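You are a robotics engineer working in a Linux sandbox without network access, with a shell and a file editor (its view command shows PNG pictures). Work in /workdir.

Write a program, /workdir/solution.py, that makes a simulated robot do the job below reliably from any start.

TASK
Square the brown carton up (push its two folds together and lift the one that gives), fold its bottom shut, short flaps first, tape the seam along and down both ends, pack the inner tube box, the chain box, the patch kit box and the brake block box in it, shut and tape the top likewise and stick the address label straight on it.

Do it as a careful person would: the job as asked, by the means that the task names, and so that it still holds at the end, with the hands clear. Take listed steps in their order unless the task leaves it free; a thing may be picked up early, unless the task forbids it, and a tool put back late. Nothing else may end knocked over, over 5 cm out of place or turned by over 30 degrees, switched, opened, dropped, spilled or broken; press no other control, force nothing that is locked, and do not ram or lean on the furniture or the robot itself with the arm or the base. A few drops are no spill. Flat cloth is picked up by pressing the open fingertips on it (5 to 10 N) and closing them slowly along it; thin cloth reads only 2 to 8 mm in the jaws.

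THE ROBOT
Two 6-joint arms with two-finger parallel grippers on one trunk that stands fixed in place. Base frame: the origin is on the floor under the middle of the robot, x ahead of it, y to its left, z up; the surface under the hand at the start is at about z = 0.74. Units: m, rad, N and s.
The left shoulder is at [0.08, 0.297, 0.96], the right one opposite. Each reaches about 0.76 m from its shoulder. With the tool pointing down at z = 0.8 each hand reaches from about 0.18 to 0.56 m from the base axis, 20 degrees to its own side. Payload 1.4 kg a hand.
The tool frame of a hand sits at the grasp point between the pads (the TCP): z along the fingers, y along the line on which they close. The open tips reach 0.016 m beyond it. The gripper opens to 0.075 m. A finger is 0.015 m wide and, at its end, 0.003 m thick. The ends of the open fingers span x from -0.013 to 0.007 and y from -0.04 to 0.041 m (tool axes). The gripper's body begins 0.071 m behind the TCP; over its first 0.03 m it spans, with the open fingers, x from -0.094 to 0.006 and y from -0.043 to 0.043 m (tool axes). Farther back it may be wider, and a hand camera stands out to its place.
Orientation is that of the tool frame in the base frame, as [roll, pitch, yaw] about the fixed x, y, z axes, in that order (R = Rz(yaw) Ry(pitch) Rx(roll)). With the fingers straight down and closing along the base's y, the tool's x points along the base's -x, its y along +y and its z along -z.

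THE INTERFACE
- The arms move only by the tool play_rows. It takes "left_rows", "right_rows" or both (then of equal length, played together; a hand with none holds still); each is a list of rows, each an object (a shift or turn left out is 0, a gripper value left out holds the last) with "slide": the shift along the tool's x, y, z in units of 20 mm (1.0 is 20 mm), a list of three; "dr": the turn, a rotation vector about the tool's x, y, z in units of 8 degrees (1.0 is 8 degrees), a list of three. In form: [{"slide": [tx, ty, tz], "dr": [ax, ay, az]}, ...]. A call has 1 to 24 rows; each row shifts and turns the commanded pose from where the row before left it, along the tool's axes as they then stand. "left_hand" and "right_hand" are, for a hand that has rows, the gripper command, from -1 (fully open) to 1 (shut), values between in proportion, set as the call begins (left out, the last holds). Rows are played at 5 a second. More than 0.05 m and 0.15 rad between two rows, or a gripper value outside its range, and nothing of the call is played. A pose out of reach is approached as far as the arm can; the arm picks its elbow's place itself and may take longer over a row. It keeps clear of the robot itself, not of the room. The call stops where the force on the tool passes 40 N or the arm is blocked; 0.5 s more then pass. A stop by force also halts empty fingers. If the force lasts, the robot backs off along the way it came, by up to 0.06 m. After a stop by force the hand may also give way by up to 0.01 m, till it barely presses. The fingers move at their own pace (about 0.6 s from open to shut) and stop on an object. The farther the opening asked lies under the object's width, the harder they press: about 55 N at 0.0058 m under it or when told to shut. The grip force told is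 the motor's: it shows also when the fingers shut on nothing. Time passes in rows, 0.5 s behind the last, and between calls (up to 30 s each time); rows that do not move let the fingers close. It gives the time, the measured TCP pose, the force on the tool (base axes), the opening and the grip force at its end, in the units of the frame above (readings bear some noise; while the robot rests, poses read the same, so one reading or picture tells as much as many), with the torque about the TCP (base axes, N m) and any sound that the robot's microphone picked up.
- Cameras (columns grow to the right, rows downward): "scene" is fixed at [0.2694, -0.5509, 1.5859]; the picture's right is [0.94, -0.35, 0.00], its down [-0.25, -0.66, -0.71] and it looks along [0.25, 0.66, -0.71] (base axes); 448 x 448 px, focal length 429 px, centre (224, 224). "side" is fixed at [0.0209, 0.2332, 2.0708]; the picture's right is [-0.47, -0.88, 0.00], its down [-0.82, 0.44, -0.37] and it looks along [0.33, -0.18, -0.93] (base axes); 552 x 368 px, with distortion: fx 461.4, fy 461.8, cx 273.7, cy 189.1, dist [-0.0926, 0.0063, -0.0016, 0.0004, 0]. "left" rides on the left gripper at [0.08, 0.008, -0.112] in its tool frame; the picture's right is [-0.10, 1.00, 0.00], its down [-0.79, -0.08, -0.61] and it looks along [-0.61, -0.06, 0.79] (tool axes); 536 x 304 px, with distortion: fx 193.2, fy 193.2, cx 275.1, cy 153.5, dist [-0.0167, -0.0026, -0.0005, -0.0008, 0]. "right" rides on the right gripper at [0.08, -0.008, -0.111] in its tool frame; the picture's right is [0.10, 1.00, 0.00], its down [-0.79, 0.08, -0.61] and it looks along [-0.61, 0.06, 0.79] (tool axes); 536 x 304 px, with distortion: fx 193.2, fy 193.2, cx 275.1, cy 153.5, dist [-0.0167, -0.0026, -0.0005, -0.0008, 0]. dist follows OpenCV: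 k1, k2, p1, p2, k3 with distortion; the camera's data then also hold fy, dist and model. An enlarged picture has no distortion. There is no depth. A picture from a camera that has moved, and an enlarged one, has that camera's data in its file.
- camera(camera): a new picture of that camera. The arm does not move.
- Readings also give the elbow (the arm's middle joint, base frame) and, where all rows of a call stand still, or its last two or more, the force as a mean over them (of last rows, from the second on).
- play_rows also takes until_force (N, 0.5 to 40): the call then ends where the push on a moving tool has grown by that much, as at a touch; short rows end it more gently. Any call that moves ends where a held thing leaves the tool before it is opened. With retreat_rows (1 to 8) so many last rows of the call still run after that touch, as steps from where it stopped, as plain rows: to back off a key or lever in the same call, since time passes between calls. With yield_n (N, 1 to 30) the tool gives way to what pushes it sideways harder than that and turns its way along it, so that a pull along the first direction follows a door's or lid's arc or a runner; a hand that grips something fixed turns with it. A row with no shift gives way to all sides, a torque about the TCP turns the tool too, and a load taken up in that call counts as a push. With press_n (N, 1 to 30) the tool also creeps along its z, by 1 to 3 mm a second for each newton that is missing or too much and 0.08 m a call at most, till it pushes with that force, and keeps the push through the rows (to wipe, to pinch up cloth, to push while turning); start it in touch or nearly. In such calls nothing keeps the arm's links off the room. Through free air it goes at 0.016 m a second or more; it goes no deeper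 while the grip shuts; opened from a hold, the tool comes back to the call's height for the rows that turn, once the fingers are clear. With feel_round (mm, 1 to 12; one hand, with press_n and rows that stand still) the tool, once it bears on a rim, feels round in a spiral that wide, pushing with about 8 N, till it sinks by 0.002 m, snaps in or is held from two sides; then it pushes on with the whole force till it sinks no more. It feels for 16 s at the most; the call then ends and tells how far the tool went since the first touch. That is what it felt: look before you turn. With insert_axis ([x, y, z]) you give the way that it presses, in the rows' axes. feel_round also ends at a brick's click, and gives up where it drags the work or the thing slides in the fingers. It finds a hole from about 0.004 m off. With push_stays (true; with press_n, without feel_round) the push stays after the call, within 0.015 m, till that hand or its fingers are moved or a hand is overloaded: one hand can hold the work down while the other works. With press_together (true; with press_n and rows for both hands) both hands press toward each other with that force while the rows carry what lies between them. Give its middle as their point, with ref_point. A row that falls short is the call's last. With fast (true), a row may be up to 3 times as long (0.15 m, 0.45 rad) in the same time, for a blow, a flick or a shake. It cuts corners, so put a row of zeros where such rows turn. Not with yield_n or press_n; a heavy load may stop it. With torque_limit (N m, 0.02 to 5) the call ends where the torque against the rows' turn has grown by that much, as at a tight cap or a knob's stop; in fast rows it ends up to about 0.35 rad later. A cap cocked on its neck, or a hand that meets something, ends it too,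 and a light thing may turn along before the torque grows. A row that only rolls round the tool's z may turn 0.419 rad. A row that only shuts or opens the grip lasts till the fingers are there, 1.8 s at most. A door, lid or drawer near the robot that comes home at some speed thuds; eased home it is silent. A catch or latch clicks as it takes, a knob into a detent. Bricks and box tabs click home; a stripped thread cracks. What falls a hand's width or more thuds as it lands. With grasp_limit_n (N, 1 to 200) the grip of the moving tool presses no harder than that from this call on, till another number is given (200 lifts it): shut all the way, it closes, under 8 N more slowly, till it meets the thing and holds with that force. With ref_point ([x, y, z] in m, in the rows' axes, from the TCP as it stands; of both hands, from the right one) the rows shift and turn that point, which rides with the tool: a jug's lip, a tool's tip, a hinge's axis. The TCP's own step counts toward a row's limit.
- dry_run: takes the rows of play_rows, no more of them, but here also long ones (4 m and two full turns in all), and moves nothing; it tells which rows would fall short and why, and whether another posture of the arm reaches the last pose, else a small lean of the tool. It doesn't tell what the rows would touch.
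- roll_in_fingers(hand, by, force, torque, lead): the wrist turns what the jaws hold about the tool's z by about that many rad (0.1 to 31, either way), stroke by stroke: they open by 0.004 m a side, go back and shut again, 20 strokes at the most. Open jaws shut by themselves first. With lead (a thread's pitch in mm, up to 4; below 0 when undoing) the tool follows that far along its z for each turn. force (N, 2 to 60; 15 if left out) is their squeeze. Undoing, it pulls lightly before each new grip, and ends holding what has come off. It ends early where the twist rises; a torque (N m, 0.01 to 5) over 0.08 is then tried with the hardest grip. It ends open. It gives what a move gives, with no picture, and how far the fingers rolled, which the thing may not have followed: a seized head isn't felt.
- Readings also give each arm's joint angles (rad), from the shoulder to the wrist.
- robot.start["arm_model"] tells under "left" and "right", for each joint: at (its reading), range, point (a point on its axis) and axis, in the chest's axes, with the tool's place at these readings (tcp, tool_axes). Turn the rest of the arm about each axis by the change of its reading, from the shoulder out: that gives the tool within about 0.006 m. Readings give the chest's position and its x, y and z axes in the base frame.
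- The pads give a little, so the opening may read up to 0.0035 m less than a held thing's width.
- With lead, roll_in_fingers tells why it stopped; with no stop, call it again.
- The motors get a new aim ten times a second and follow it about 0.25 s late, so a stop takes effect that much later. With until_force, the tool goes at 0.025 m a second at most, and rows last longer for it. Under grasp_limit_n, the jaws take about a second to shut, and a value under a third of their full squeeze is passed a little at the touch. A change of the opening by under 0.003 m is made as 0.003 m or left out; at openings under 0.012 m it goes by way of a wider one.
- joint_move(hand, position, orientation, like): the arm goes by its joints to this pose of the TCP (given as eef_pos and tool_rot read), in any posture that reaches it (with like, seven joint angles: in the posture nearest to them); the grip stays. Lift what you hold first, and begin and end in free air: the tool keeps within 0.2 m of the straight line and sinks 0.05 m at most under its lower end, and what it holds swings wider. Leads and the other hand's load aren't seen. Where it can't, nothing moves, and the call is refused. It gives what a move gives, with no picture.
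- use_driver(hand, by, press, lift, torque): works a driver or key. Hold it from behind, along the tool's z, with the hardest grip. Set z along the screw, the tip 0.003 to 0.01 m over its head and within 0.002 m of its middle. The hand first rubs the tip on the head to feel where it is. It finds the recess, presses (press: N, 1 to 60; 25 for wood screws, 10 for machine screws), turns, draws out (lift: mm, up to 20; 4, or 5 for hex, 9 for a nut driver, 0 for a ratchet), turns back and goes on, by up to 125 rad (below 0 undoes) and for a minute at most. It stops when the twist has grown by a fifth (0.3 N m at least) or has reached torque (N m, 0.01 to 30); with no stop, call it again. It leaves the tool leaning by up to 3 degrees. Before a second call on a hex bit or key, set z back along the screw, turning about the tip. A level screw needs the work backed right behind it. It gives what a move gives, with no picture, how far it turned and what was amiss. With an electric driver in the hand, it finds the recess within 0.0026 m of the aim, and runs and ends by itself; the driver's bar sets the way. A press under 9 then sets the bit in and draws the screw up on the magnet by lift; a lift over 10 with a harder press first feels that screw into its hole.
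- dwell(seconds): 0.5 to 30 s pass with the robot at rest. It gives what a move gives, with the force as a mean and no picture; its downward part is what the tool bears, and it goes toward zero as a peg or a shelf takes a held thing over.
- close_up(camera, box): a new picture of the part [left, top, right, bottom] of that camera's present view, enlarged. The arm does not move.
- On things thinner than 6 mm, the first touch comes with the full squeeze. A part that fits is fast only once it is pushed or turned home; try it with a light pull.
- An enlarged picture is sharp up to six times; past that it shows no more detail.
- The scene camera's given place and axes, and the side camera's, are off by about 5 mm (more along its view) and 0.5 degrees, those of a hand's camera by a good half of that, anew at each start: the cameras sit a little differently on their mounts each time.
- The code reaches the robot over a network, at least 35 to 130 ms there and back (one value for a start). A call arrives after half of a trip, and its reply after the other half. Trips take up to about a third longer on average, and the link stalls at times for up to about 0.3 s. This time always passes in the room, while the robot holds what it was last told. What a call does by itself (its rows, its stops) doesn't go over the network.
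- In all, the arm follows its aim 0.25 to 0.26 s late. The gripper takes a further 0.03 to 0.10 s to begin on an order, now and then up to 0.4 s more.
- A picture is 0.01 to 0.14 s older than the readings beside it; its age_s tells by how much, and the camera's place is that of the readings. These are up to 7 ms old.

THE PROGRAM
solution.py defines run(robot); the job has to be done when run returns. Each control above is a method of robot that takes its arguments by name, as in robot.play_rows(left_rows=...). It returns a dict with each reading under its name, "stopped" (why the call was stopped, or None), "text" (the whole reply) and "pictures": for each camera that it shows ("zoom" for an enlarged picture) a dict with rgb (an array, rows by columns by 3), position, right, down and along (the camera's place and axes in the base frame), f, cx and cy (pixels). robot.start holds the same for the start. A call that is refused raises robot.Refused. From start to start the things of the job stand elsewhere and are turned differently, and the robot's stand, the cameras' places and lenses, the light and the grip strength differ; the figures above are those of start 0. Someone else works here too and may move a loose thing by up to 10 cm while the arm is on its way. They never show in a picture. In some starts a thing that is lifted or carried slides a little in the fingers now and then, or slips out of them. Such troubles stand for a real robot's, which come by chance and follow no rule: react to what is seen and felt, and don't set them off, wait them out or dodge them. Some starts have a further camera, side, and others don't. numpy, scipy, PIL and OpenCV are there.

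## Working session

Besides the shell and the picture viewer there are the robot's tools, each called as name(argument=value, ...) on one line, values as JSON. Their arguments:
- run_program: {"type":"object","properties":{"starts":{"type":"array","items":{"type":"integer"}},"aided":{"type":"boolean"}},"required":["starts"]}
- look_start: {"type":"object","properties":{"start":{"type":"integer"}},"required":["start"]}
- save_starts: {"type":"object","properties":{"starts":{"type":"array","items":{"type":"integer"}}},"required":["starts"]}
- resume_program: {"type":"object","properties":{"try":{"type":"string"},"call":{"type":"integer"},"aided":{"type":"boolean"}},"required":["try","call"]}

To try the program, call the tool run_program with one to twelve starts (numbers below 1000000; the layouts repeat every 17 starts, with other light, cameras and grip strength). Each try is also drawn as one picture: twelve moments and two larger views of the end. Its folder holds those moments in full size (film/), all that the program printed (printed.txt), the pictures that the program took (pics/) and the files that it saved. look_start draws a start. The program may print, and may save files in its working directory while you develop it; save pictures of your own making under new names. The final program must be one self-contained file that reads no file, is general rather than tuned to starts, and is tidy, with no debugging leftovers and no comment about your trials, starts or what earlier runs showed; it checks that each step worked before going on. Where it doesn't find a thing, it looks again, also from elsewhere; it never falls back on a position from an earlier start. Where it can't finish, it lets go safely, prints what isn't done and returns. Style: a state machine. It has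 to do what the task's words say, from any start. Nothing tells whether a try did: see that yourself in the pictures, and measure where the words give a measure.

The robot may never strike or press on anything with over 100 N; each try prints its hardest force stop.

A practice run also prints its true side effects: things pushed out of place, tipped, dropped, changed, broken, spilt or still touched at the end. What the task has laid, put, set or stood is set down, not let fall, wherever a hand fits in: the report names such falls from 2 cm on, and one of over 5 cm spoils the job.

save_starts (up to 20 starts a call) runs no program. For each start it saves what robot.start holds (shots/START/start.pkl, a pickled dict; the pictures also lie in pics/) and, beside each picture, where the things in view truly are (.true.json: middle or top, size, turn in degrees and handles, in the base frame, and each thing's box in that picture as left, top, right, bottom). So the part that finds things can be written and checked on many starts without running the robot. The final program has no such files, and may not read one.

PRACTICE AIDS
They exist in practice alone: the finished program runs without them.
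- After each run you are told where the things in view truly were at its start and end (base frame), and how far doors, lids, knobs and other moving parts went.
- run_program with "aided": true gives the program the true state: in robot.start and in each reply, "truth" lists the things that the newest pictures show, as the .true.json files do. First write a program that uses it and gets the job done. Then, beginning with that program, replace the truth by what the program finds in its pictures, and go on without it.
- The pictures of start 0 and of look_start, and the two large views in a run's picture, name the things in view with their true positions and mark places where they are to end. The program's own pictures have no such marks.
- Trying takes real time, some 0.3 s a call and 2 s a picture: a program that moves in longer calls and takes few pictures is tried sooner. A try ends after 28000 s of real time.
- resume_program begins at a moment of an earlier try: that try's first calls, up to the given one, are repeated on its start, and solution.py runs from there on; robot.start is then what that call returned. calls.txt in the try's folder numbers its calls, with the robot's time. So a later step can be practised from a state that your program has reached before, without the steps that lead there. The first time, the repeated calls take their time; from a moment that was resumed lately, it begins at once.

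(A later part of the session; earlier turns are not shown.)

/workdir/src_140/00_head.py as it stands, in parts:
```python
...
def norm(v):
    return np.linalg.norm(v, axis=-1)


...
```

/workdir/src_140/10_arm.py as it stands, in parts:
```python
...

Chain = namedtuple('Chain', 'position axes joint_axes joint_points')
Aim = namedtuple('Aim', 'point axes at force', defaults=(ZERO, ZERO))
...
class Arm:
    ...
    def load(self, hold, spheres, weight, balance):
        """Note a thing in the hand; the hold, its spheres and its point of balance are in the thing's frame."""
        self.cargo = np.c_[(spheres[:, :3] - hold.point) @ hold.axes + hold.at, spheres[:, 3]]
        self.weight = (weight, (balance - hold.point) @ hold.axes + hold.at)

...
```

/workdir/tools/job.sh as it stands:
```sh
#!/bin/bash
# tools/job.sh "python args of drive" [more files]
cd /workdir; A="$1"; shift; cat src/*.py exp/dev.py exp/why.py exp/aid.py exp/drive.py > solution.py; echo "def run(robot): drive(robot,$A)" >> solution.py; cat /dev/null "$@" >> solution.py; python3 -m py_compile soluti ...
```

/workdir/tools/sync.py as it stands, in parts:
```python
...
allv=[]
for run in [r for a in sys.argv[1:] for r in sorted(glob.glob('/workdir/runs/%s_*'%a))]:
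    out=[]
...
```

View /workdir/view/b.png

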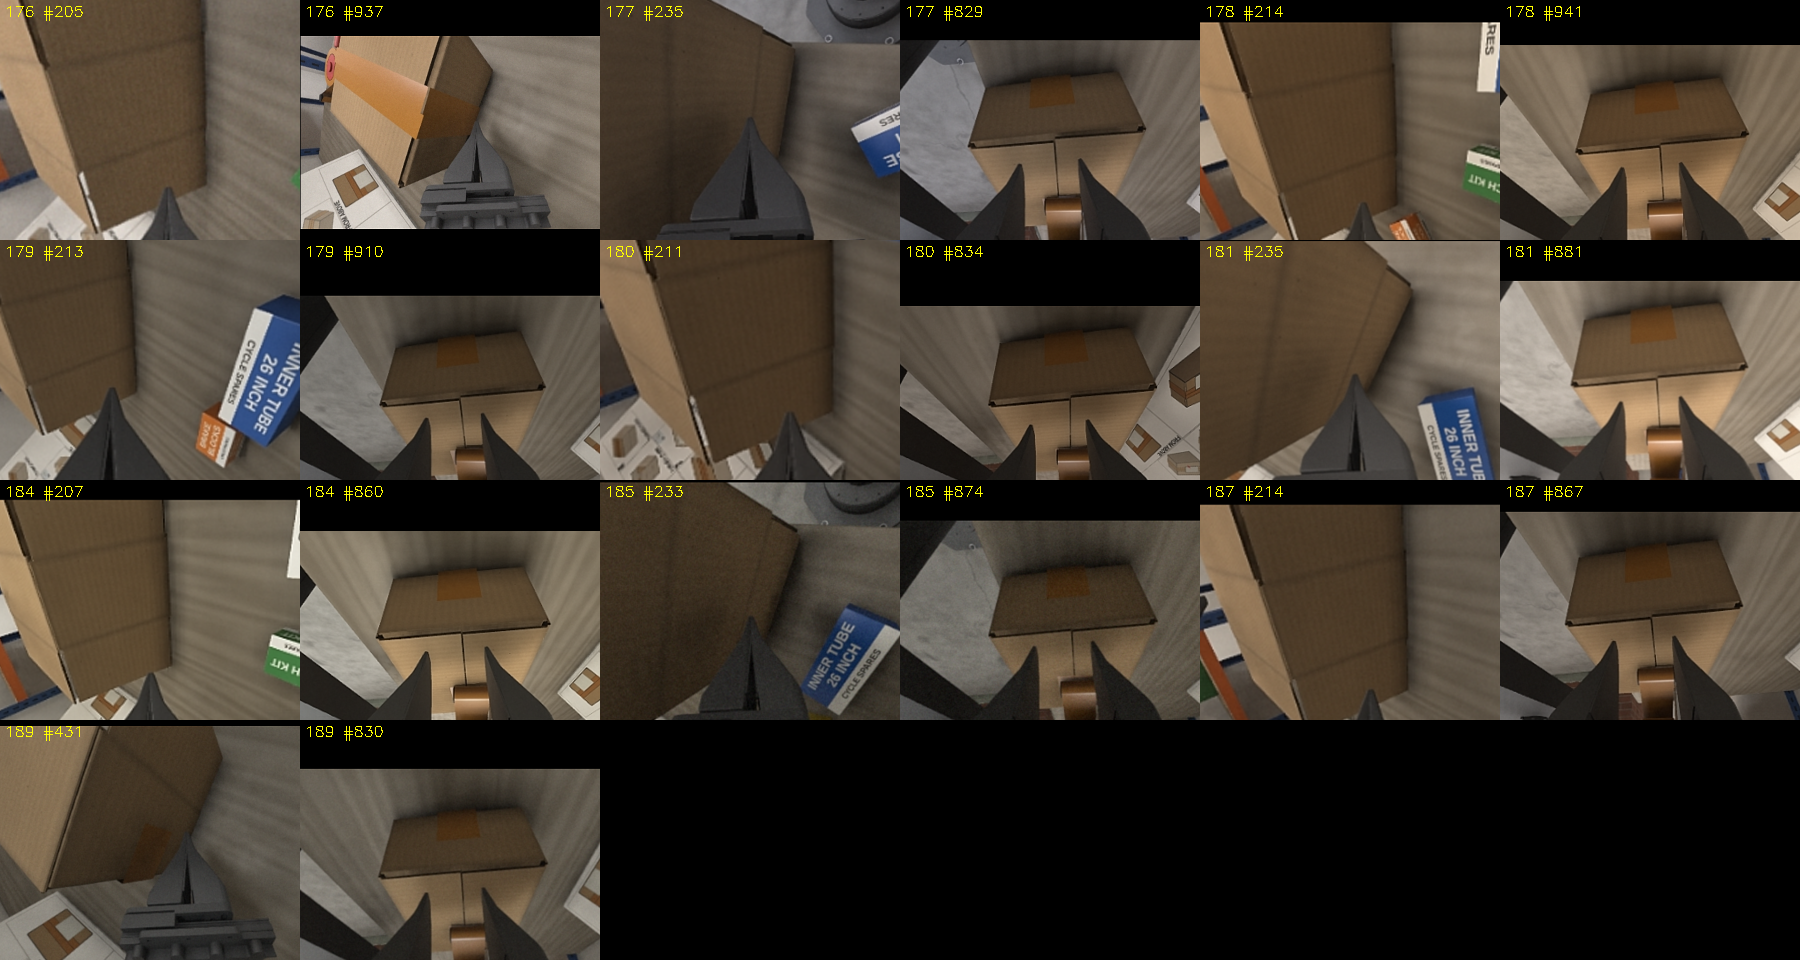

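```bash
cd /workdir; cat > tools/far.py <<'EOF'
"tools/far.py RUN: the left camera's best view of the far end wall after the top was taped"
import sys,glob,cv2,json,numpy as np
ims=[]
for run in sorted(glob.glob('/workdir/runs/%s_*'%sys.argv[1])):
    fs=sorted(glob.glob(run+'/pics/*_left.json')+glob.glob(run+'/kept/*_left.json'),key=lambda f:int(f.split('/')[-1].split('_')[0])); got=[]
    N=int(fs[-1].split('/')[-1].split('_')[0])
    for f in fs:
        j=json.load(open(f)); p=np.array(j['position']); a=np.array(j['along']); d=np.array([.4,.02,.82])-p; n=int(f.split('/')[-1].split('_')[0])
        if p[1]>.05 and a@d/np.linalg.norm(d)>.8 and n>N-125: got.append((-d[1]/np.linalg.norm(d),n,f,j,d))
    im=np.zeros((300,380,3),np.uint8)
    for _,n,f,j,d in sorted(got)[-1:]:
        z=d@j['along']; u=j['cx']+j['f']*(d@j['right'])/z; v=j['cy']+j['f']*(d@j['down'])/z; s=z/j['f']*1200
        im=cv2.warpAffine(cv2.imread(f[:-4]+'png'),np.array([[s,0,190-s*u],[0,s,150-s*v]]),(380,300),flags=cv2.INTER_CUBIC)
        cv2.putText(im,'%s #%d'%(run.split('start')[-1],n),(4,16),0,.5,(0,255,255),1)
    ims.append(im)
c=5; ims+=[ims[0]*0]*(-len(ims)%c)
cv2.imwrite('/workdir/view/b.png',np.vstack([np.hstack(ims[i:i+c]) for i in range(0,len(ims),c)]))
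EOF
python3 tools/far.py 140
```

```text
(no output)
```

View /workdir/view/b.png

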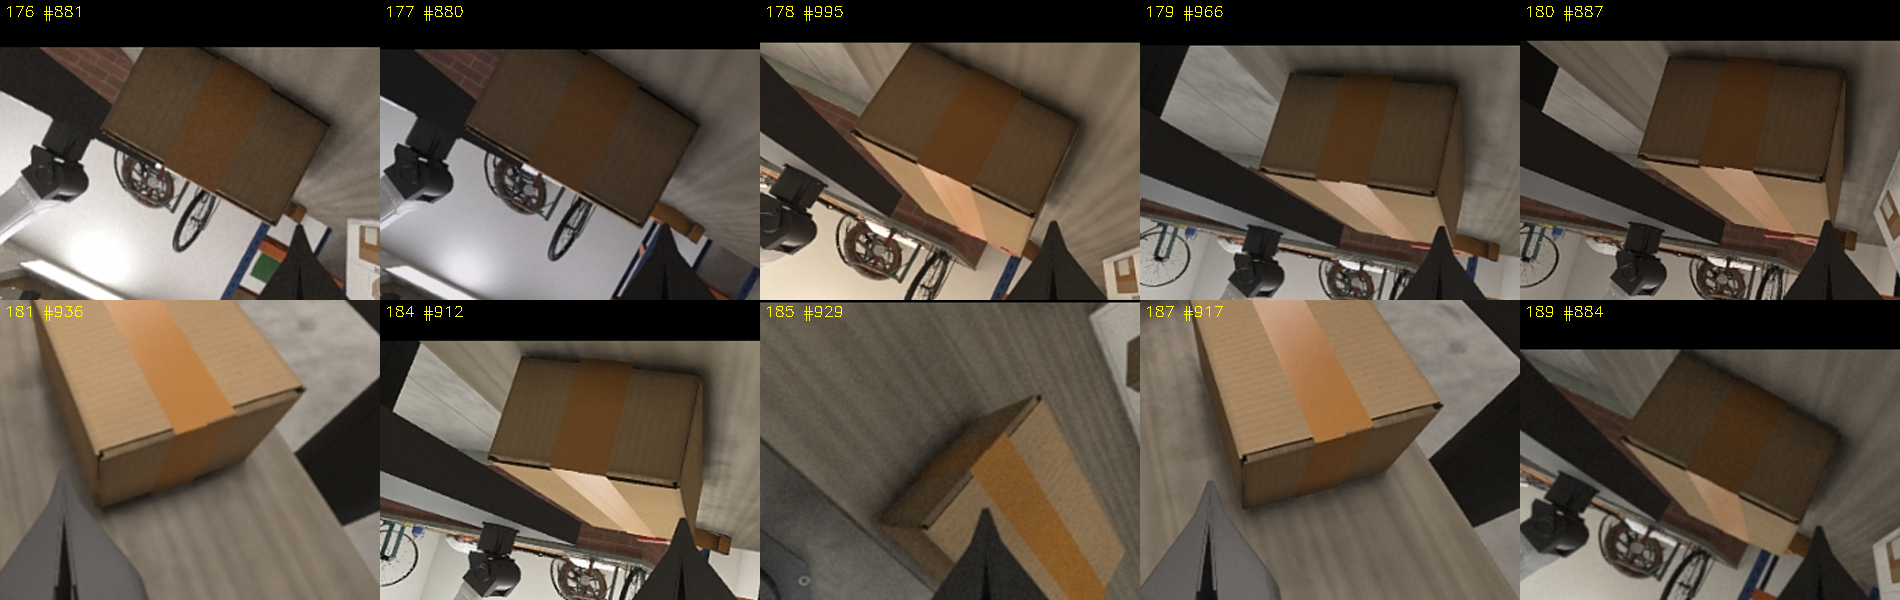

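```bash
cd /workdir; grep -v "s play_rows$\|s camera$\|s close_up$\|s joint_move$" runs/140_start177/calls.txt | head -5; awk '{if($4=="joint_move" && p=="joint_move") print; p=$4}' runs/140_start177/calls.txt | head; tools/job.sh "None,troubles=7"
```

```text
874 1312.9 s joint_move
```

run_program(starts=[186,188,190,191,192,193,194,195,199,200], aided=true)

```text
start 186: the program ran to its end; ended at 1904 s after 1244 calls; force stops 0; side effects: none; picture: runs/141_start186/film.png
truly, at the start (base frame, m): brown carton middle [0.449, -0.021, 0.742], turned -65.0 degrees; inner tube box middle [0.378, 0.254, 0.761], turned 150.0 degrees; brown carton inside top [0.409, -0.04, 0.823], turned -65.0 degrees; chain box middle [0.381, 0.375, 0.755], turned 108.0 degrees; patch kit box middle [0.529, 0.236, 0.752], turned -152.0 degrees; brake block box middle [0.656, 0.364, 0.755], turned 73.0 degrees; address label middle [0.687, 0.215, 0.815], turned -97.0 degrees; brown carton left bottom flap middle [0.357, -0.031, 0.748], turned to 0.0 degrees (shut 90.0, open 0.0); brown carton front bottom flap middle [0.367, -0.06, 0.742], turned to 0.0 degrees (shut 90.0, open 0.0); brown carton left wall middle [0.436, 0.007, 0.748], turned to 2.0 degrees (shut 90.0, open 0.0); brown carton back bottom flap middle [0.435, -0.204, 0.751], turned to 0.0 degrees (shut 90.0, open 0.0); brown carton left top flap middle [0.515, 0.044, 0.748], turned to 0.0 degrees (shut 90.0, open 0.0); brown carton front top flap middle [0.532, 0.018, 0.742], turned to 0.0 degrees (shut 90.0, open 0.0); brown carton back wall middle [0.517, -0.165, 0.751], turned to 178.0 degrees (shut 90.0, open 0.0); brown carton back top flap middle [0.6, -0.126, 0.751], turned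 to 0.0 degrees (shut 90.0, open 0.0); label feeder middle [0.712, 0.211, 0.777], turned -97.0 degrees
truly, at the end (base frame, m): brown carton middle [0.486, -0.089, 0.792], turned -91.0 degrees; inner tube box middle [0.402, -0.141, 0.768], turned 89.0 degrees; brown carton inside top [0.404, -0.087, 0.748], turned -91.0 degrees; chain box middle [0.408, -0.026, 0.762], turned 90.0 degrees; patch kit box middle [0.403, -0.152, 0.801], turned 89.0 degrees; brake block box middle [0.406, -0.031, 0.792], turned 89.0 degrees; address label middle [0.371, -0.097, 0.845], turned 179.0 degrees; brown carton right top flap middle [0.401, -0.16, 0.839], turned to 90.0 degrees (shut 90.0, open 0.0); brown carton back top flap middle [0.363, -0.09, 0.843], turned to 90.3 degrees (shut 90.0, open 0.0); brown carton right wall middle [0.401, -0.201, 0.792], turned to 88.5 degrees (shut 90.0, open 0.0); brown carton front top flap middle [0.445, -0.088, 0.843], turned to 90.2 degrees (shut 90.0, open 0.0)
truly, parts that move: brown carton left bottom flap turns from 90 (shut) to 0 (open) degrees: 0 at the start, 0 to 111.3 on the way, 89.7 at the end; brown carton front bottom flap turns from 90 (shut) to 0 (open) degrees: 0 at the start, -1.1 to 90.3 on the way, 90 at the end; brown carton left wall turns from 90 (shut) to 0 (open) degrees: 2 at the start, 2 to 135 on the way, 88.5 at the end; brown carton back bottom flap turns from 90 (shut) to 0 (open) degrees: 0 at the start, -2.7 to 90.3 on the way, 90 at the end; brown carton left top flap turns from 90 (shut) to 0 (open) degrees: 0 at the start, 0 to 107.9 on the way, 90 at the end; brown carton front top flap turns from 90 (shut) to 0 (open) degrees: 0 at the start, -4 to 90.3 on the way, 90.2 at the end; brown carton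 back wall turns from 90 (shut) to 0 (open) degrees: 178 at the start, 45 to 178 on the way, 91.5 at the end; brown carton back top flap turns from 90 (shut) to 0 (open) degrees: 0 at the start, -0.4 to 90.3 on the way, 90.3 at the end
fold_long_flaps: the carton is not to be seen
fold_long_flaps: the carton is not to be seen
tape: the tape does not take
Done.

start 188: the program ran to its end; ended at 1528 s after 959 calls; force stops 0; side effects: none; picture: runs/141_start188/film.png
truly, at the start (base frame, m): brown carton middle [0.352, -0.032, 0.742], turned -91.0 degrees; inner tube box middle [0.38, 0.217, 0.761], turned 26.0 degrees; brown carton inside top [0.307, -0.031, 0.823], turned -91.0 degrees; chain box middle [0.356, 0.404, 0.755], turned 135.0 degrees; patch kit box middle [0.491, 0.152, 0.752], turned -108.0 degrees; brake block box middle [0.466, 0.344, 0.755], turned -97.0 degrees; address label middle [0.599, 0.275, 0.815], turned -95.0 degrees; brown carton left bottom flap middle [0.265, 0.0, 0.748], turned to 0.0 degrees (shut 90.0, open 0.0); brown carton front bottom flap middle [0.26, -0.03, 0.742], turned to 0.0 degrees (shut 90.0, open 0.0); brown carton left wall middle [0.352, -0.002, 0.748], turned to 2.0 degrees (shut 90.0, open 0.0); brown carton back bottom flap middle [0.257, -0.19, 0.751], turned to 0.0 degrees (shut 90.0, open 0.0); brown carton left top flap middle [0.44, -0.004, 0.748], turned to 0.0 degrees (shut 90.0, open 0.0); brown carton back wall middle [0.348, -0.192, 0.751], turned to 178.0 degrees (shut 90.0, open 0.0); brown carton front top flap middle [0.443, -0.034, 0.742], turned to 0.0 degrees (shut 90.0, open 0.0); brown carton right bottom flap middle [0.26, -0.22, 0.745], turned to -0.0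 degrees (shut 90.0, open 0.0); brown carton right wall middle [0.348, -0.222, 0.745], turned to 2.0 degrees (shut 90.0, open 0.0)
truly, at the end (base frame, m): brown carton middle [0.479, -0.094, 0.792], turned -93.0 degrees; inner tube box middle [0.391, -0.144, 0.768], turned -93.0 degrees; chain box middle [0.401, -0.032, 0.762], turned -94.0 degrees; patch kit box middle [0.391, -0.152, 0.801], turned 87.0 degrees; brake block box middle [0.399, -0.033, 0.792], turned 87.0 degrees; address label middle [0.349, -0.098, 0.846], turned 176.0 degrees; brown carton right top flap middle [0.392, -0.163, 0.839], turned to 90.0 degrees (shut 90.0, open 0.0); brown carton back top flap middle [0.356, -0.091, 0.843], turned to 90.2 degrees (shut 90.0, open 0.0); brown carton right wall middle [0.391, -0.203, 0.792], turned to 88.6 degrees (shut 90.0, open 0.0); brown carton front top flap middle [0.438, -0.092, 0.843], turned to 90.2 degrees (shut 90.0, open 0.0)
truly, parts that move: brown carton left bottom flap turns from 90 (shut) to 0 (open) degrees: 0 at the start, 0 to 115.1 on the way, 89.7 at the end; brown carton front bottom flap turns from 90 (shut) to 0 (open) degrees: 0 at the start, -1.7 to 90.3 on the way, 90 at the end; brown carton left wall turns from 90 (shut) to 0 (open) degrees: 2 at the start, 2 to 135 on the way, 88.6 at the end; brown carton back bottom flap turns from 90 (shut) to 0 (open) degrees: 0 at the start, -1.5 to 90.3 on the way, 90 at the end; brown carton left top flap turns from 90 (shut) to 0 (open) degrees: 0 at the start, -1.6 to 112.1 on the way, 90 at the end; brown carton back wall turns from 90 (shut) to 0 (open) degrees: 178 at the start, 45 to 178 on the way, 91.4 at the end; brown carton front top flap turns from 90 (shut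) to 0 (open) degrees: 0 at the start, -0.2 to 90.3 on the way, 90.2 at the end; brown carton right bottom flap turns from 90 (shut) to 0 (open) degrees: -0 at the start, -0 to 107.3 on the way, 89.7 at the end
Done.

start 190: the program ran to its end; ended at 1419 s after 957 calls; force stops 0; side effects: none; picture: runs/141_start190/film.png
truly, at the start (base frame, m): inner tube box middle [0.461, 0.283, 0.761], turned -176.0 degrees; brown carton inside top [0.405, -0.09, 0.823], turned -90.0 degrees; chain box middle [0.363, 0.169, 0.755], turned -29.0 degrees; patch kit box middle [0.5, 0.062, 0.752], turned 15.0 degrees; brake block box middle [0.51, 0.15, 0.755], turned -72.0 degrees; address label middle [0.625, 0.14, 0.815], turned -90.0 degrees; brown carton left bottom flap middle [0.363, -0.06, 0.748], turned to 0.0 degrees (shut 90.0, open 0.0); brown carton front bottom flap middle [0.359, -0.09, 0.742], turned to 0.0 degrees (shut 90.0, open 0.0); brown carton left wall middle [0.45, -0.06, 0.748], turned to 2.0 degrees (shut 90.0, open 0.0); brown carton back bottom flap middle [0.359, -0.25, 0.751], turned to 0.0 degrees (shut 90.0, open 0.0); brown carton right bottom flap middle [0.362, -0.28, 0.745], turned to -0.0 degrees (shut 90.0, open 0.0); brown carton back wall middle [0.45, -0.25, 0.751], turned to 178.0 degrees (shut 90.0, open 0.0); brown carton left top flap middle [0.537, -0.06, 0.748], turned to 0.0 degrees (shut 90.0, open 0.0); brown carton right wall middle [0.45, -0.28, 0.745], turned to 2.0 degrees (shut 90.0, open 0.0); brown carton front top flap middle [0.541, -0.09, 0.742], turned to 0.0 degrees (shut 90.0, open 0.0); brown carton back top flap middle [0.541, -0.25, 0.751], turned to 0.0 degrees (shut 90.0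, open 0.0)
truly, at the end (base frame, m): brown carton middle [0.484, -0.118, 0.792], turned -94.0 degrees; inner tube box middle [0.402, -0.167, 0.768], turned 88.0 degrees; brown carton inside top [0.403, -0.113, 0.748], turned -94.0 degrees; chain box middle [0.41, -0.052, 0.762], turned 86.0 degrees; patch kit box middle [0.399, -0.174, 0.801], turned -94.0 degrees; brake block box middle [0.407, -0.056, 0.792], turned 86.0 degrees; address label middle [0.36, -0.124, 0.846], turned 176.0 degrees; brown carton right top flap middle [0.398, -0.184, 0.839], turned to 90.0 degrees (shut 90.0, open 0.0); brown carton back top flap middle [0.361, -0.111, 0.843], turned to 90.3 degrees (shut 90.0, open 0.0); brown carton right wall middle [0.395, -0.225, 0.792], turned to 89.5 degrees (shut 90.0, open 0.0); brown carton front top flap middle [0.444, -0.115, 0.843], turned to 90.2 degrees (shut 90.0, open 0.0); brown carton back wall middle [0.321, -0.108, 0.792], turned to 90.5 degrees (shut 90.0, open 0.0); brown carton left top flap middle [0.407, -0.042, 0.839], turned to 90.0 degrees (shut 90.0, open 0.0)
truly, parts that move: brown carton left bottom flap turns from 90 (shut) to 0 (open) degrees: 0 at the start, 0 to 118.7 on the way, 89.7 at the end; brown carton front bottom flap turns from 90 (shut) to 0 (open) degrees: 0 at the start, 0 to 90.3 on the way, 90 at the end; brown carton left wall turns from 90 (shut) to 0 (open) degrees: 2 at the start, 2 to 135 on the way, 89.5 at the end; brown carton back bottom flap turns from 90 (shut) to 0 (open) degrees: 0 at the start, -3.4 to 90.3 on the way, 90 at the end; brown carton right bottom flap turns from 90 (shut) to 0 (open) degrees: -0 at the start, -0 to 112.7 on the way, 89.7 at the end; brown carton back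 wall turns from 90 (shut) to 0 (open) degrees: 178 at the start, 45 to 178 on the way, 90.5 at the end; brown carton left top flap turns from 90 (shut) to 0 (open) degrees: 0 at the start, 0 to 111 on the way, 90 at the end; brown carton right wall turns from 90 (shut) to 0 (open) degrees: 2 at the start, 2 to 135 on the way, 89.5 at the end
Done.

start 191: the program ran to its end; ended at 1500 s after 1033 calls; force stops 0; side effects: none; picture: runs/141_start191/film.png
truly, at the start (base frame, m): brown carton middle [0.39, -0.052, 0.742], turned -80.0 degrees; inner tube box middle [0.29, 0.131, 0.761], turned 22.0 degrees; brown carton inside top [0.346, -0.06, 0.824], turned -80.0 degrees; chain box middle [0.621, 0.273, 0.755], turned 168.0 degrees; patch kit box middle [0.411, 0.27, 0.752], turned 179.0 degrees; brake block box middle [0.377, 0.363, 0.755], turned -77.0 degrees; address label middle [0.612, 0.159, 0.815], turned -88.0 degrees; brown carton left bottom flap middle [0.299, -0.038, 0.748], turned to 0.0 degrees (shut 90.0, open 0.0); brown carton front bottom flap middle [0.3, -0.068, 0.742], turned to 0.0 degrees (shut 90.0, open 0.0); brown carton left wall middle [0.385, -0.022, 0.748], turned to 2.0 degrees (shut 90.0, open 0.0); brown carton back bottom flap middle [0.329, -0.226, 0.751], turned to 0.0 degrees (shut 90.0, open 0.0); brown carton back wall middle [0.419, -0.209, 0.751], turned to 178.0 degrees (shut 90.0, open 0.0); brown carton left top flap middle [0.471, -0.007, 0.748], turned to 0.0 degrees (shut 90.0, open 0.0); brown carton front top flap middle [0.48, -0.036, 0.742], turned to 0.0 degrees (shut 90.0, open 0.0); brown carton back top flap middle [0.508, -0.193, 0.751], turned to 0.0 degrees (shut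 90.0, open 0.0); red tape gun middle [0.432, -0.393, 0.769], turned 26.0 degrees
truly, at the end (base frame, m): brown carton middle [0.485, -0.087, 0.792], turned -89.0 degrees; inner tube box middle [0.402, -0.142, 0.768], turned 93.0 degrees; brown carton inside top [0.403, -0.088, 0.748], turned -89.0 degrees; chain box middle [0.402, -0.028, 0.762], turned 92.0 degrees; brake block box middle [0.401, -0.031, 0.792], turned 92.0 degrees; address label middle [0.367, -0.098, 0.845], turned -180.0 degrees; brown carton right top flap middle [0.403, -0.16, 0.839], turned to 90.0 degrees (shut 90.0, open 0.0); brown carton back top flap middle [0.362, -0.09, 0.843], turned to 90.3 degrees (shut 90.0, open 0.0); brown carton right wall middle [0.404, -0.2, 0.792], turned to 89.2 degrees (shut 90.0, open 0.0); brown carton front top flap middle [0.444, -0.087, 0.843], turned to 90.2 degrees (shut 90.0, open 0.0)
truly, parts that move: brown carton left bottom flap turns from 90 (shut) to 0 (open) degrees: 0 at the start, -1.7 to 110.1 on the way, 89.7 at the end; brown carton front bottom flap turns from 90 (shut) to 0 (open) degrees: 0 at the start, 0 to 90.3 on the way, 90 at the end; brown carton left wall turns from 90 (shut) to 0 (open) degrees: 2 at the start, 2 to 135 on the way, 89.2 at the end; brown carton back bottom flap turns from 90 (shut) to 0 (open) degrees: 0 at the start, -1.4 to 90.3 on the way, 90 at the end; brown carton back wall turns from 90 (shut) to 0 (open) degrees: 178 at the start, 45 to 178 on the way, 90.8 at the end; brown carton left top flap turns from 90 (shut) to 0 (open) degrees: 0 at the start, -1.7 to 109.3 on the way, 90 at the end; brown carton front top flap turns from 90 (shut) to 0 (open) degrees: 0 at the start, -1.9 to 90.3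 on the way, 90.2 at the end; brown carton back top flap turns from 90 (shut) to 0 (open) degrees: 0 at the start, 0 to 90.3 on the way, 90.3 at the end
Done.

start 192: the program ran to its end; ended at 1826 s after 891 calls; force stops 0; side effects: none; picture: runs/141_start192/film.png
truly, at the start (base frame, m): brown carton middle [0.415, -0.051, 0.742], turned -88.0 degrees; inner tube box middle [0.331, 0.156, 0.761], turned -46.0 degrees; brown carton inside top [0.371, -0.052, 0.823], turned -88.0 degrees; chain box middle [0.324, 0.282, 0.755], turned 25.0 degrees; patch kit box middle [0.446, 0.122, 0.752], turned -42.0 degrees; brake block box middle [0.469, 0.213, 0.755], turned -114.0 degrees; address label middle [0.585, 0.239, 0.815], turned -120.0 degrees; brown carton left bottom flap middle [0.327, -0.024, 0.748], turned to 0.0 degrees (shut 90.0, open 0.0); brown carton front bottom flap middle [0.324, -0.054, 0.742], turned to 0.0 degrees (shut 90.0, open 0.0); brown carton left wall middle [0.414, -0.021, 0.748], turned to 2.0 degrees (shut 90.0, open 0.0); brown carton back bottom flap middle [0.33, -0.214, 0.751], turned to 0.0 degrees (shut 90.0, open 0.0); brown carton right bottom flap middle [0.335, -0.244, 0.745], turned to -0.0 degrees (shut 90.0, open 0.0); brown carton left top flap middle [0.501, -0.017, 0.748], turned to 0.0 degrees (shut 90.0, open 0.0); brown carton back wall middle [0.422, -0.21, 0.751], turned to 178.0 degrees (shut 90.0, open 0.0); brown carton front top flap middle [0.507, -0.047, 0.742], turned to 0.0 degrees (shut 90.0, open 0.0); brown carton right wall middle [0.423, -0.241, 0.745], turned to 2.0 degrees (shut 90.0, open 0.0)
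truly, at the end (base frame, m): brown carton middle [0.311, -0.084, 0.871], turned -93.0 degrees; inner tube box middle [0.331, 0.156, 0.761], turned -46.0 degrees; brown carton inside top [0.393, -0.088, 0.916], turned -93.0 degrees; chain box middle [0.324, 0.282, 0.755], turned 25.0 degrees; patch kit box middle [0.446, 0.122, 0.752], turned -42.0 degrees; brake block box middle [0.469, 0.213, 0.755], turned -114.0 degrees; address label middle [0.585, 0.239, 0.815], turned -120.0 degrees; brown carton right bottom flap middle [0.39, -0.162, 0.919], turned to 88.4 degrees (shut 90.0, open 0.0); brown carton front bottom flap middle [0.343, -0.086, 0.947], turned to 52.9 degrees (shut 90.0, open 0.0); brown carton right wall middle [0.386, -0.202, 0.871], turned to 88.5 degrees (shut 90.0, open 0.0); brown carton back bottom flap middle [0.442, -0.095, 0.947], turned to 52.8 degrees (shut 90.0, open 0.0); brown carton left bottom flap middle [0.396, -0.019, 0.919], turned to 88.4 degrees (shut 90.0, open 0.0); brown carton back wall middle [0.474, -0.097, 0.871], turned to 91.5 degrees (shut 90.0, open 0.0); brown carton right top flap middle [0.386, -0.202, 0.784], turned to 0.3 degrees (shut 90.0, open 0.0); brown carton left wall middle [0.399, 0.021, 0.871], turned to 88.5 degrees (shut 90.0, open 0.0)
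truly, parts that move: brown carton left bottom flap turns from 90 (shut) to 0 (open) degrees: 0 at the start, 0 to 115.1 on the way, 88.4 at the end; brown carton front bottom flap turns from 90 (shut) to 0 (open) degrees: 0 at the start, -2.2 to 90.3 on the way, 52.9 at the end; brown carton left wall turns from 90 (shut) to 0 (open) degrees: 2 at the start, 2 to 135 on the way, 88.5 at the end; brown carton back bottom flap turns from 90 (shut) to 0 (open) degrees: 0 at the start, -1.5 to 90.3 on the way, 52.8 at the end; brown carton right bottom flap turns from 90 (shut) to 0 (open) degrees: -0 at the start, -0 to 110.8 on the way, 88.4 at the end; brown carton left top flap turns from 90 (shut) to 0 (open) degrees: 0 at the start, 0 to 0 on the way, -0 at the end; brown carton back wall turns from 90 (shut) to 0 (open) degrees: 178 at the start, 45 to 178 on the way, 91.5 at the end; brown carton front top flap turns from 90 (shut) to 0 (open) degrees: 0 at the start, 0 to 2.4 on the way, 0.3 at the end
tape: a move was cut short: stopped in row 18 (right hand): the held thing left the tool; the commanded pose is now the measured one
lay_gun_ready: the gun is not to be seen
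lay_gun_ready: the gun is not to be seen
take_stock: the gun is nowhere to be found
take_stock: the gun is nowhere to be found
take_stock: the gun is nowhere to be found
take_stock: the gun is nowhere to be found
take_stock: the gun is nowhere to be found

start 193: the program ran to its end; ended at 1514 s after 997 calls; force stops 0; side effects: none; picture: runs/141_start193/film.png
truly, at the start (base frame, m): brown carton middle [0.401, -0.016, 0.742], turned -68.0 degrees; inner tube box middle [0.291, 0.16, 0.761], turned 15.0 degrees; brown carton inside top [0.36, -0.033, 0.823], turned -68.0 degrees; chain box middle [0.303, 0.29, 0.755], turned -19.0 degrees; patch kit box middle [0.416, 0.18, 0.752], turned -109.0 degrees; brake block box middle [0.445, 0.312, 0.755], turned 15.0 degrees; address label middle [0.603, 0.174, 0.815], turned -59.0 degrees; brown carton left bottom flap middle [0.309, -0.022, 0.748], turned to 0.0 degrees (shut 90.0, open 0.0); brown carton front bottom flap middle [0.317, -0.051, 0.742], turned to 0.0 degrees (shut 90.0, open 0.0); brown carton left wall middle [0.39, 0.012, 0.748], turned to 2.0 degrees (shut 90.0, open 0.0); brown carton back bottom flap middle [0.378, -0.199, 0.751], turned to 0.0 degrees (shut 90.0, open 0.0); brown carton left top flap middle [0.47, 0.045, 0.748], turned to 0.0 degrees (shut 90.0, open 0.0); brown carton front top flap middle [0.485, 0.019, 0.742], turned to 0.0 degrees (shut 90.0, open 0.0); brown carton back wall middle [0.462, -0.164, 0.751], turned to 178.0 degrees (shut 90.0, open 0.0); brown carton right wall middle [0.474, -0.192, 0.745], turned to 2.0 degrees (shut 90.0, open 0.0); brown carton back top flap middle [0.546, -0.129, 0.751], turned to 0.0 degrees (shut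 90.0, open 0.0)
truly, at the end (base frame, m): brown carton middle [0.481, -0.112, 0.792], turned -92.0 degrees; inner tube box middle [0.398, -0.163, 0.768], turned 89.0 degrees; chain box middle [0.403, -0.049, 0.762], turned 87.0 degrees; patch kit box middle [0.399, -0.172, 0.801], turned -91.0 degrees; address label middle [0.356, -0.113, 0.845], turned 178.0 degrees; brown carton right top flap middle [0.396, -0.182, 0.839], turned to 90.0 degrees (shut 90.0, open 0.0); brown carton back top flap middle [0.358, -0.111, 0.843], turned to 90.2 degrees (shut 90.0, open 0.0); brown carton right wall middle [0.395, -0.222, 0.792], turned to 88.7 degrees (shut 90.0, open 0.0); brown carton front top flap middle [0.44, -0.11, 0.843], turned to 90.2 degrees (shut 90.0, open 0.0); brown carton back wall middle [0.317, -0.109, 0.792], turned to 91.3 degrees (shut 90.0, open 0.0)
truly, parts that move: brown carton left bottom flap turns from 90 (shut) to 0 (open) degrees: 0 at the start, 0 to 113.6 on the way, 89.7 at the end; brown carton front bottom flap turns from 90 (shut) to 0 (open) degrees: 0 at the start, 0 to 90.3 on the way, 90 at the end; brown carton left wall turns from 90 (shut) to 0 (open) degrees: 2 at the start, 2 to 135 on the way, 88.7 at the end; brown carton back bottom flap turns from 90 (shut) to 0 (open) degrees: 0 at the start, 0 to 90.3 on the way, 90 at the end; brown carton left top flap turns from 90 (shut) to 0 (open) degrees: 0 at the start, -0.4 to 107.9 on the way, 90 at the end; brown carton front top flap turns from 90 (shut) to 0 (open) degrees: 0 at the start, -0.8 to 90.3 on the way, 90.2 at the end; brown carton back wall turns from 90 (shut) to 0 (open) degrees: 178 at the start, 45 to 178 on the way, 91.3 at the end; brown carton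 right wall turns from 90 (shut) to 0 (open) degrees: 2 at the start, 2 to 135 on the way, 88.7 at the end
Done.

start 194: the program ran to its end; ended at 1592 s after 1024 calls; force stops 0; side effects: none; picture: runs/141_start194/film.png
truly, at the start (base frame, m): brown carton middle [0.493, -0.073, 0.742], turned -73.0 degrees; inner tube box middle [0.381, 0.166, 0.761], turned -51.0 degrees; brown carton inside top [0.45, -0.086, 0.823], turned -73.0 degrees; chain box middle [0.415, 0.295, 0.755], turned 63.0 degrees; patch kit box middle [0.601, 0.179, 0.752], turned 151.0 degrees; brake block box middle [0.617, 0.287, 0.755], turned 61.0 degrees; address label middle [0.704, 0.212, 0.815], turned -88.0 degrees; brown carton left bottom flap middle [0.4, -0.069, 0.748], turned to 0.0 degrees (shut 90.0, open 0.0); brown carton front bottom flap middle [0.405, -0.099, 0.742], turned to 0.0 degrees (shut 90.0, open 0.0); brown carton left wall middle [0.484, -0.044, 0.748], turned to 2.0 degrees (shut 90.0, open 0.0); brown carton back bottom flap middle [0.451, -0.252, 0.751], turned to 0.0 degrees (shut 90.0, open 0.0); brown carton back wall middle [0.538, -0.226, 0.751], turned to 178.0 degrees (shut 90.0, open 0.0); brown carton left top flap middle [0.568, -0.019, 0.748], turned to 0.0 degrees (shut 90.0, open 0.0); brown carton front top flap middle [0.58, -0.047, 0.742], turned to 0.0 degrees (shut 90.0, open 0.0); brown carton back top flap middle [0.626, -0.2, 0.751], turned to 0.0 degrees (shut 90.0, open 0.0); label feeder middle [0.73, 0.213, 0.777], turned -88.0 degrees
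truly, at the end (base frame, m): brown carton middle [0.487, -0.086, 0.792], turned -89.0 degrees; inner tube box middle [0.407, -0.142, 0.768], turned -88.0 degrees; brown carton inside top [0.406, -0.087, 0.748], turned -89.0 degrees; chain box middle [0.407, -0.033, 0.762], turned 90.0 degrees; patch kit box middle [0.408, -0.148, 0.801], turned 92.0 degrees; brake block box middle [0.408, -0.032, 0.792], turned 91.0 degrees; address label middle [0.37, -0.1, 0.845], turned -179.0 degrees; brown carton right top flap middle [0.406, -0.161, 0.839], turned to 90.0 degrees (shut 90.0, open 0.0); brown carton back top flap middle [0.364, -0.092, 0.843], turned to 90.3 degrees (shut 90.0, open 0.0); brown carton right wall middle [0.407, -0.201, 0.792], turned to 88.4 degrees (shut 90.0, open 0.0); brown carton front top flap middle [0.447, -0.087, 0.843], turned to 90.2 degrees (shut 90.0, open 0.0)
truly, parts that move: brown carton left bottom flap turns from 90 (shut) to 0 (open) degrees: 0 at the start, 0 to 114.4 on the way, 89.7 at the end; brown carton front bottom flap turns from 90 (shut) to 0 (open) degrees: 0 at the start, -1.8 to 90.3 on the way, 90 at the end; brown carton left wall turns from 90 (shut) to 0 (open) degrees: 2 at the start, 2 to 135 on the way, 88.4 at the end; brown carton back bottom flap turns from 90 (shut) to 0 (open) degrees: 0 at the start, -2.3 to 90.3 on the way, 90 at the end; brown carton back wall turns from 90 (shut) to 0 (open) degrees: 178 at the start, 45 to 178 on the way, 91.6 at the end; brown carton left top flap turns from 90 (shut) to 0 (open) degrees: 0 at the start, 0 to 108.1 on the way, 90 at the end; brown carton front top flap turns from 90 (shut) to 0 (open) degrees: 0 at the start, -1.9 to 90.3 on the way, 90.2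 at the end; brown carton back top flap turns from 90 (shut) to 0 (open) degrees: 0 at the start, 0 to 90.3 on the way, 90.3 at the end
fold_long_flaps: no posture serves to bend a flap
Done.

start 195: the program ran to its end; ended at 1536 s after 1091 calls; force stops 0; side effects: none; picture: runs/141_start195/film.png
truly, at the start (base frame, m): brown carton middle [0.4, -0.04, 0.742], turned -90.0 degrees; inner tube box middle [0.32, 0.155, 0.761], turned 2.0 degrees; brown carton inside top [0.355, -0.04, 0.823], turned -90.0 degrees; chain box middle [0.34, 0.314, 0.755], turned 165.0 degrees; patch kit box middle [0.45, 0.15, 0.752], turned -93.0 degrees; brake block box middle [0.573, 0.039, 0.755], turned -144.0 degrees; address label middle [0.575, 0.19, 0.815], turned -90.0 degrees; brown carton left bottom flap middle [0.313, -0.01, 0.748], turned to 0.0 degrees (shut 90.0, open 0.0); brown carton front bottom flap middle [0.309, -0.04, 0.742], turned to 0.0 degrees (shut 90.0, open 0.0); brown carton left wall middle [0.4, -0.01, 0.748], turned to 2.0 degrees (shut 90.0, open 0.0); brown carton back bottom flap middle [0.309, -0.2, 0.751], turned to 0.0 degrees (shut 90.0, open 0.0); brown carton right bottom flap middle [0.312, -0.23, 0.745], turned to -0.0 degrees (shut 90.0, open 0.0); brown carton back wall middle [0.4, -0.2, 0.751], turned to 178.0 degrees (shut 90.0, open 0.0); brown carton right wall middle [0.4, -0.23, 0.745], turned to 2.0 degrees (shut 90.0, open 0.0); brown carton left top flap middle [0.487, -0.01, 0.748], turned to 0.0 degrees (shut 90.0, open 0.0); brown carton front top flap middle [0.491, -0.04, 0.742], turned to 0.0 degrees (shut 90.0, open 0.0)
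truly, at the end (base frame, m): brown carton middle [0.484, -0.09, 0.792], turned -92.0 degrees; inner tube box middle [0.403, -0.142, 0.768], turned 89.0 degrees; brown carton inside top [0.402, -0.088, 0.748], turned -92.0 degrees; chain box middle [0.404, -0.03, 0.762], turned -91.0 degrees; patch kit box middle [0.403, -0.147, 0.801], turned 90.0 degrees; brake block box middle [0.405, -0.034, 0.792], turned 89.0 degrees; address label middle [0.364, -0.099, 0.846], turned 179.0 degrees; brown carton right top flap middle [0.399, -0.162, 0.839], turned to 90.0 degrees (shut 90.0, open 0.0); brown carton back top flap middle [0.361, -0.092, 0.843], turned to 90.3 degrees (shut 90.0, open 0.0); brown carton right wall middle [0.399, -0.202, 0.792], turned to 88.3 degrees (shut 90.0, open 0.0); brown carton front top flap middle [0.443, -0.089, 0.843], turned to 90.2 degrees (shut 90.0, open 0.0); brown carton back wall middle [0.32, -0.091, 0.792], turned to 91.7 degrees (shut 90.0, open 0.0)
truly, parts that move: brown carton left bottom flap turns from 90 (shut) to 0 (open) degrees: 0 at the start, -5.2 to 115.2 on the way, 89.7 at the end; brown carton front bottom flap turns from 90 (shut) to 0 (open) degrees: 0 at the start, 0 to 90.3 on the way, 90 at the end; brown carton left wall turns from 90 (shut) to 0 (open) degrees: 2 at the start, 2 to 135 on the way, 88.3 at the end; brown carton back bottom flap turns from 90 (shut) to 0 (open) degrees: 0 at the start, -2.6 to 90.3 on the way, 90 at the end; brown carton right bottom flap turns from 90 (shut) to 0 (open) degrees: -0 at the start, -7.3 to 113.7 on the way, 89.7 at the end; brown carton back wall turns from 90 (shut) to 0 (open) degrees: 178 at the start, 45 to 178 on the way, 91.7 at the end; brown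 carton right wall turns from 90 (shut) to 0 (open) degrees: 2 at the start, 2 to 135 on the way, 88.3 at the end; brown carton left top flap turns from 90 (shut) to 0 (open) degrees: 0 at the start, -0.9 to 109.7 on the way, 90 at the end
Done.

start 199: the program ran to its end; ended at 2399 s after 1303 calls; force stops 0; side effects: none; picture: runs/141_start199/film.png
truly, at the start (base frame, m): brown carton middle [0.414, -0.019, 0.742], turned -79.0 degrees; inner tube box middle [0.356, 0.189, 0.761], turned 35.0 degrees; brown carton inside top [0.37, -0.027, 0.823], turned -79.0 degrees; chain box middle [0.266, 0.328, 0.755], turned -77.0 degrees; patch kit box middle [0.407, 0.366, 0.752], turned 91.0 degrees; brake block box middle [0.556, 0.13, 0.755], turned -95.0 degrees; address label middle [0.507, 0.254, 0.815], turned -69.0 degrees; brown carton left bottom flap middle [0.322, -0.005, 0.748], turned to 0.0 degrees (shut 90.0, open 0.0); brown carton front bottom flap middle [0.324, -0.036, 0.742], turned to 0.0 degrees (shut 90.0, open 0.0); brown carton left wall middle [0.408, 0.011, 0.748], turned to 2.0 degrees (shut 90.0, open 0.0); brown carton back bottom flap middle [0.353, -0.193, 0.751], turned to 0.0 degrees (shut 90.0, open 0.0); brown carton right bottom flap middle [0.362, -0.222, 0.745], turned to -0.0 degrees (shut 90.0, open 0.0); brown carton back wall middle [0.443, -0.176, 0.751], turned to 178.0 degrees (shut 90.0, open 0.0); brown carton left top flap middle [0.494, 0.027, 0.748], turned to 0.0 degrees (shut 90.0, open 0.0); brown carton front top flap middle [0.503, -0.002, 0.742], turned to 0.0 degrees (shut 90.0, open 0.0); label feeder middle [0.531, 0.264, 0.777], turned -69.0 degrees
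truly, at the end (base frame, m): brown carton middle [0.484, -0.093, 0.792], turned -92.0 degrees; inner tube box middle [0.397, -0.146, 0.768], turned -92.0 degrees; brown carton inside top [0.402, -0.091, 0.748], turned -92.0 degrees; chain box middle [0.406, -0.032, 0.762], turned 88.0 degrees; patch kit box middle [0.401, -0.154, 0.801], turned -91.0 degrees; brake block box middle [0.404, -0.035, 0.792], turned -91.0 degrees; address label middle [0.507, 0.254, 0.815], turned -69.0 degrees; brown carton back top flap middle [0.352, -0.094, 0.868], turned to 52.9 degrees (shut 90.0, open 0.0); brown carton right top flap middle [0.398, -0.164, 0.84], turned to 88.6 degrees (shut 90.0, open 0.0); brown carton front top flap middle [0.451, -0.092, 0.868], turned to 52.9 degrees (shut 90.0, open 0.0); brown carton right wall middle [0.398, -0.205, 0.792], turned to 88.2 degrees (shut 90.0, open 0.0)
truly, parts that move: brown carton left bottom flap turns from 90 (shut) to 0 (open) degrees: 0 at the start, 0 to 113.3 on the way, 89.7 at the end; brown carton front bottom flap turns from 90 (shut) to 0 (open) degrees: 0 at the start, -1.5 to 90.3 on the way, 90 at the end; brown carton left wall turns from 90 (shut) to 0 (open) degrees: 2 at the start, 2 to 135 on the way, 88.2 at the end; brown carton back bottom flap turns from 90 (shut) to 0 (open) degrees: 0 at the start, -1.5 to 90.3 on the way, 90 at the end; brown carton right bottom flap turns from 90 (shut) to 0 (open) degrees: -0 at the start, -0 to 113.2 on the way, 89.7 at the end; brown carton back wall turns from 90 (shut) to 0 (open) degrees: 178 at the start, 45 to 178 on the way, 91.8 at the end; brown carton left top flap turns from 90 (shut) to 0 (open) degrees: 0 at the start, 0 to 110 on the way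, 88.6 at the end; brown carton front top flap turns from 90 (shut) to 0 (open) degrees: 0 at the start, 0 to 90.3 on the way, 52.9 at the end
fold_short_flaps: the carton has gone askew
fold_short_flaps: the carton has gone askew
tape: a move was cut short: stopped in row 14 (right hand): the held thing left the tool; the commanded pose is now the measured one
retrieve_gun: the gun is nowhere to be found
take_stock: the gun is nowhere to be found
take_stock: the gun is nowhere to be found
take_stock: the gun is nowhere to be found
take_stock: the gun is nowhere to be found

start 200: the program ran to its end; ended at 1532 s after 1051 calls; force stops 0; side effects: none; picture: runs/141_start200/film.png
truly, at the start (base frame, m): brown carton middle [0.251, -0.009, 0.742], turned -85.0 degrees; inner tube box middle [0.255, 0.173, 0.761], turned 6.0 degrees; brown carton inside top [0.206, -0.013, 0.823], turned -85.0 degrees; chain box middle [0.253, 0.266, 0.755], turned 4.0 degrees; patch kit box middle [0.441, 0.356, 0.752], turned 10.0 degrees; brake block box middle [0.352, 0.261, 0.755], turned 90.0 degrees; address label middle [0.489, 0.179, 0.815], turned -77.0 degrees; brown carton left wall middle [0.248, 0.021, 0.748], turned to 2.0 degrees (shut 90.0, open 0.0); brown carton left top flap middle [0.335, 0.03, 0.748], turned to 0.0 degrees (shut 90.0, open 0.0); brown carton front top flap middle [0.342, 0.0, 0.742], turned to 0.0 degrees (shut 90.0, open 0.0); brown carton left bottom flap middle [0.161, 0.013, 0.748], turned to 0.0 degrees (shut 90.0, open 0.0); brown carton front bottom flap middle [0.16, -0.017, 0.742], turned to 0.0 degrees (shut 90.0, open 0.0); brown carton back wall middle [0.266, -0.168, 0.751], turned to 178.0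 degrees (shut 90.0, open 0.0); brown carton back top flap middle [0.357, -0.159, 0.751], turned to 0.0 degrees (shut 90.0, open 0.0); brown carton back bottom flap middle [0.175, -0.176, 0.751], turned to 0.0 degrees (shut 90.0, open 0.0); brown carton right wall middle [0.269, -0.198, 0.745], turned to 2.0 degrees (shut 90.0, open 0.0)
truly, at the end (base frame, m): brown carton middle [0.484, -0.084, 0.792], turned -91.0 degrees; inner tube box middle [0.399, -0.138, 0.768], turned 89.0 degrees; chain box middle [0.407, -0.023, 0.762], turned -92.0 degrees; patch kit box middle [0.399, -0.145, 0.801], turned -92.0 degrees; brake block box middle [0.406, -0.028, 0.792], turned -93.0 degrees; address label middle [0.358, -0.09, 0.846], turned -180.0 degrees; brown carton right top flap middle [0.4, -0.157, 0.839], turned to 90.0 degrees (shut 90.0, open 0.0); brown carton back top flap middle [0.361, -0.087, 0.843], turned to 90.2 degrees (shut 90.0, open 0.0); brown carton right wall middle [0.401, -0.197, 0.792], turned to 88.4 degrees (shut 90.0, open 0.0); brown carton front top flap middle [0.443, -0.084, 0.843], turned to 90.2 degrees (shut 90.0, open 0.0)
truly, parts that move: brown carton left wall turns from 90 (shut) to 0 (open) degrees: 2 at the start, 2 to 135 on the way, 88.4 at the end; brown carton left top flap turns from 90 (shut) to 0 (open) degrees: 0 at the start, -2.8 to 109.5 on the way, 90 at the end; brown carton front top flap turns from 90 (shut) to 0 (open) degrees: 0 at the start, -0.7 to 90.3 on the way, 90.2 at the end; brown carton left bottom flap turns from 90 (shut) to 0 (open) degrees: 0 at the start, -2.7 to 114.2 on the way, 89.7 at the end; brown carton front bottom flap turns from 90 (shut) to 0 (open) degrees: 0 at the start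, -2.2 to 90.3 on the way, 90 at the end; brown carton back wall turns from 90 (shut) to 0 (open) degrees: 178 at the start, 45 to 178 on the way, 91.6 at the end; brown carton back top flap turns from 90 (shut) to 0 (open) degrees: 0 at the start, -0.8 to 90.3 on the way, 90.2 at the end; brown carton back bottom flap turns from 90 (shut) to 0 (open) degrees: 0 at the start, 0 to 90.3 on the way, 90 at the end
pack: a move was cut short: stopped in row 4 (left hand): the held thing left the tool; the commanded pose is now the measured one
Done.
```

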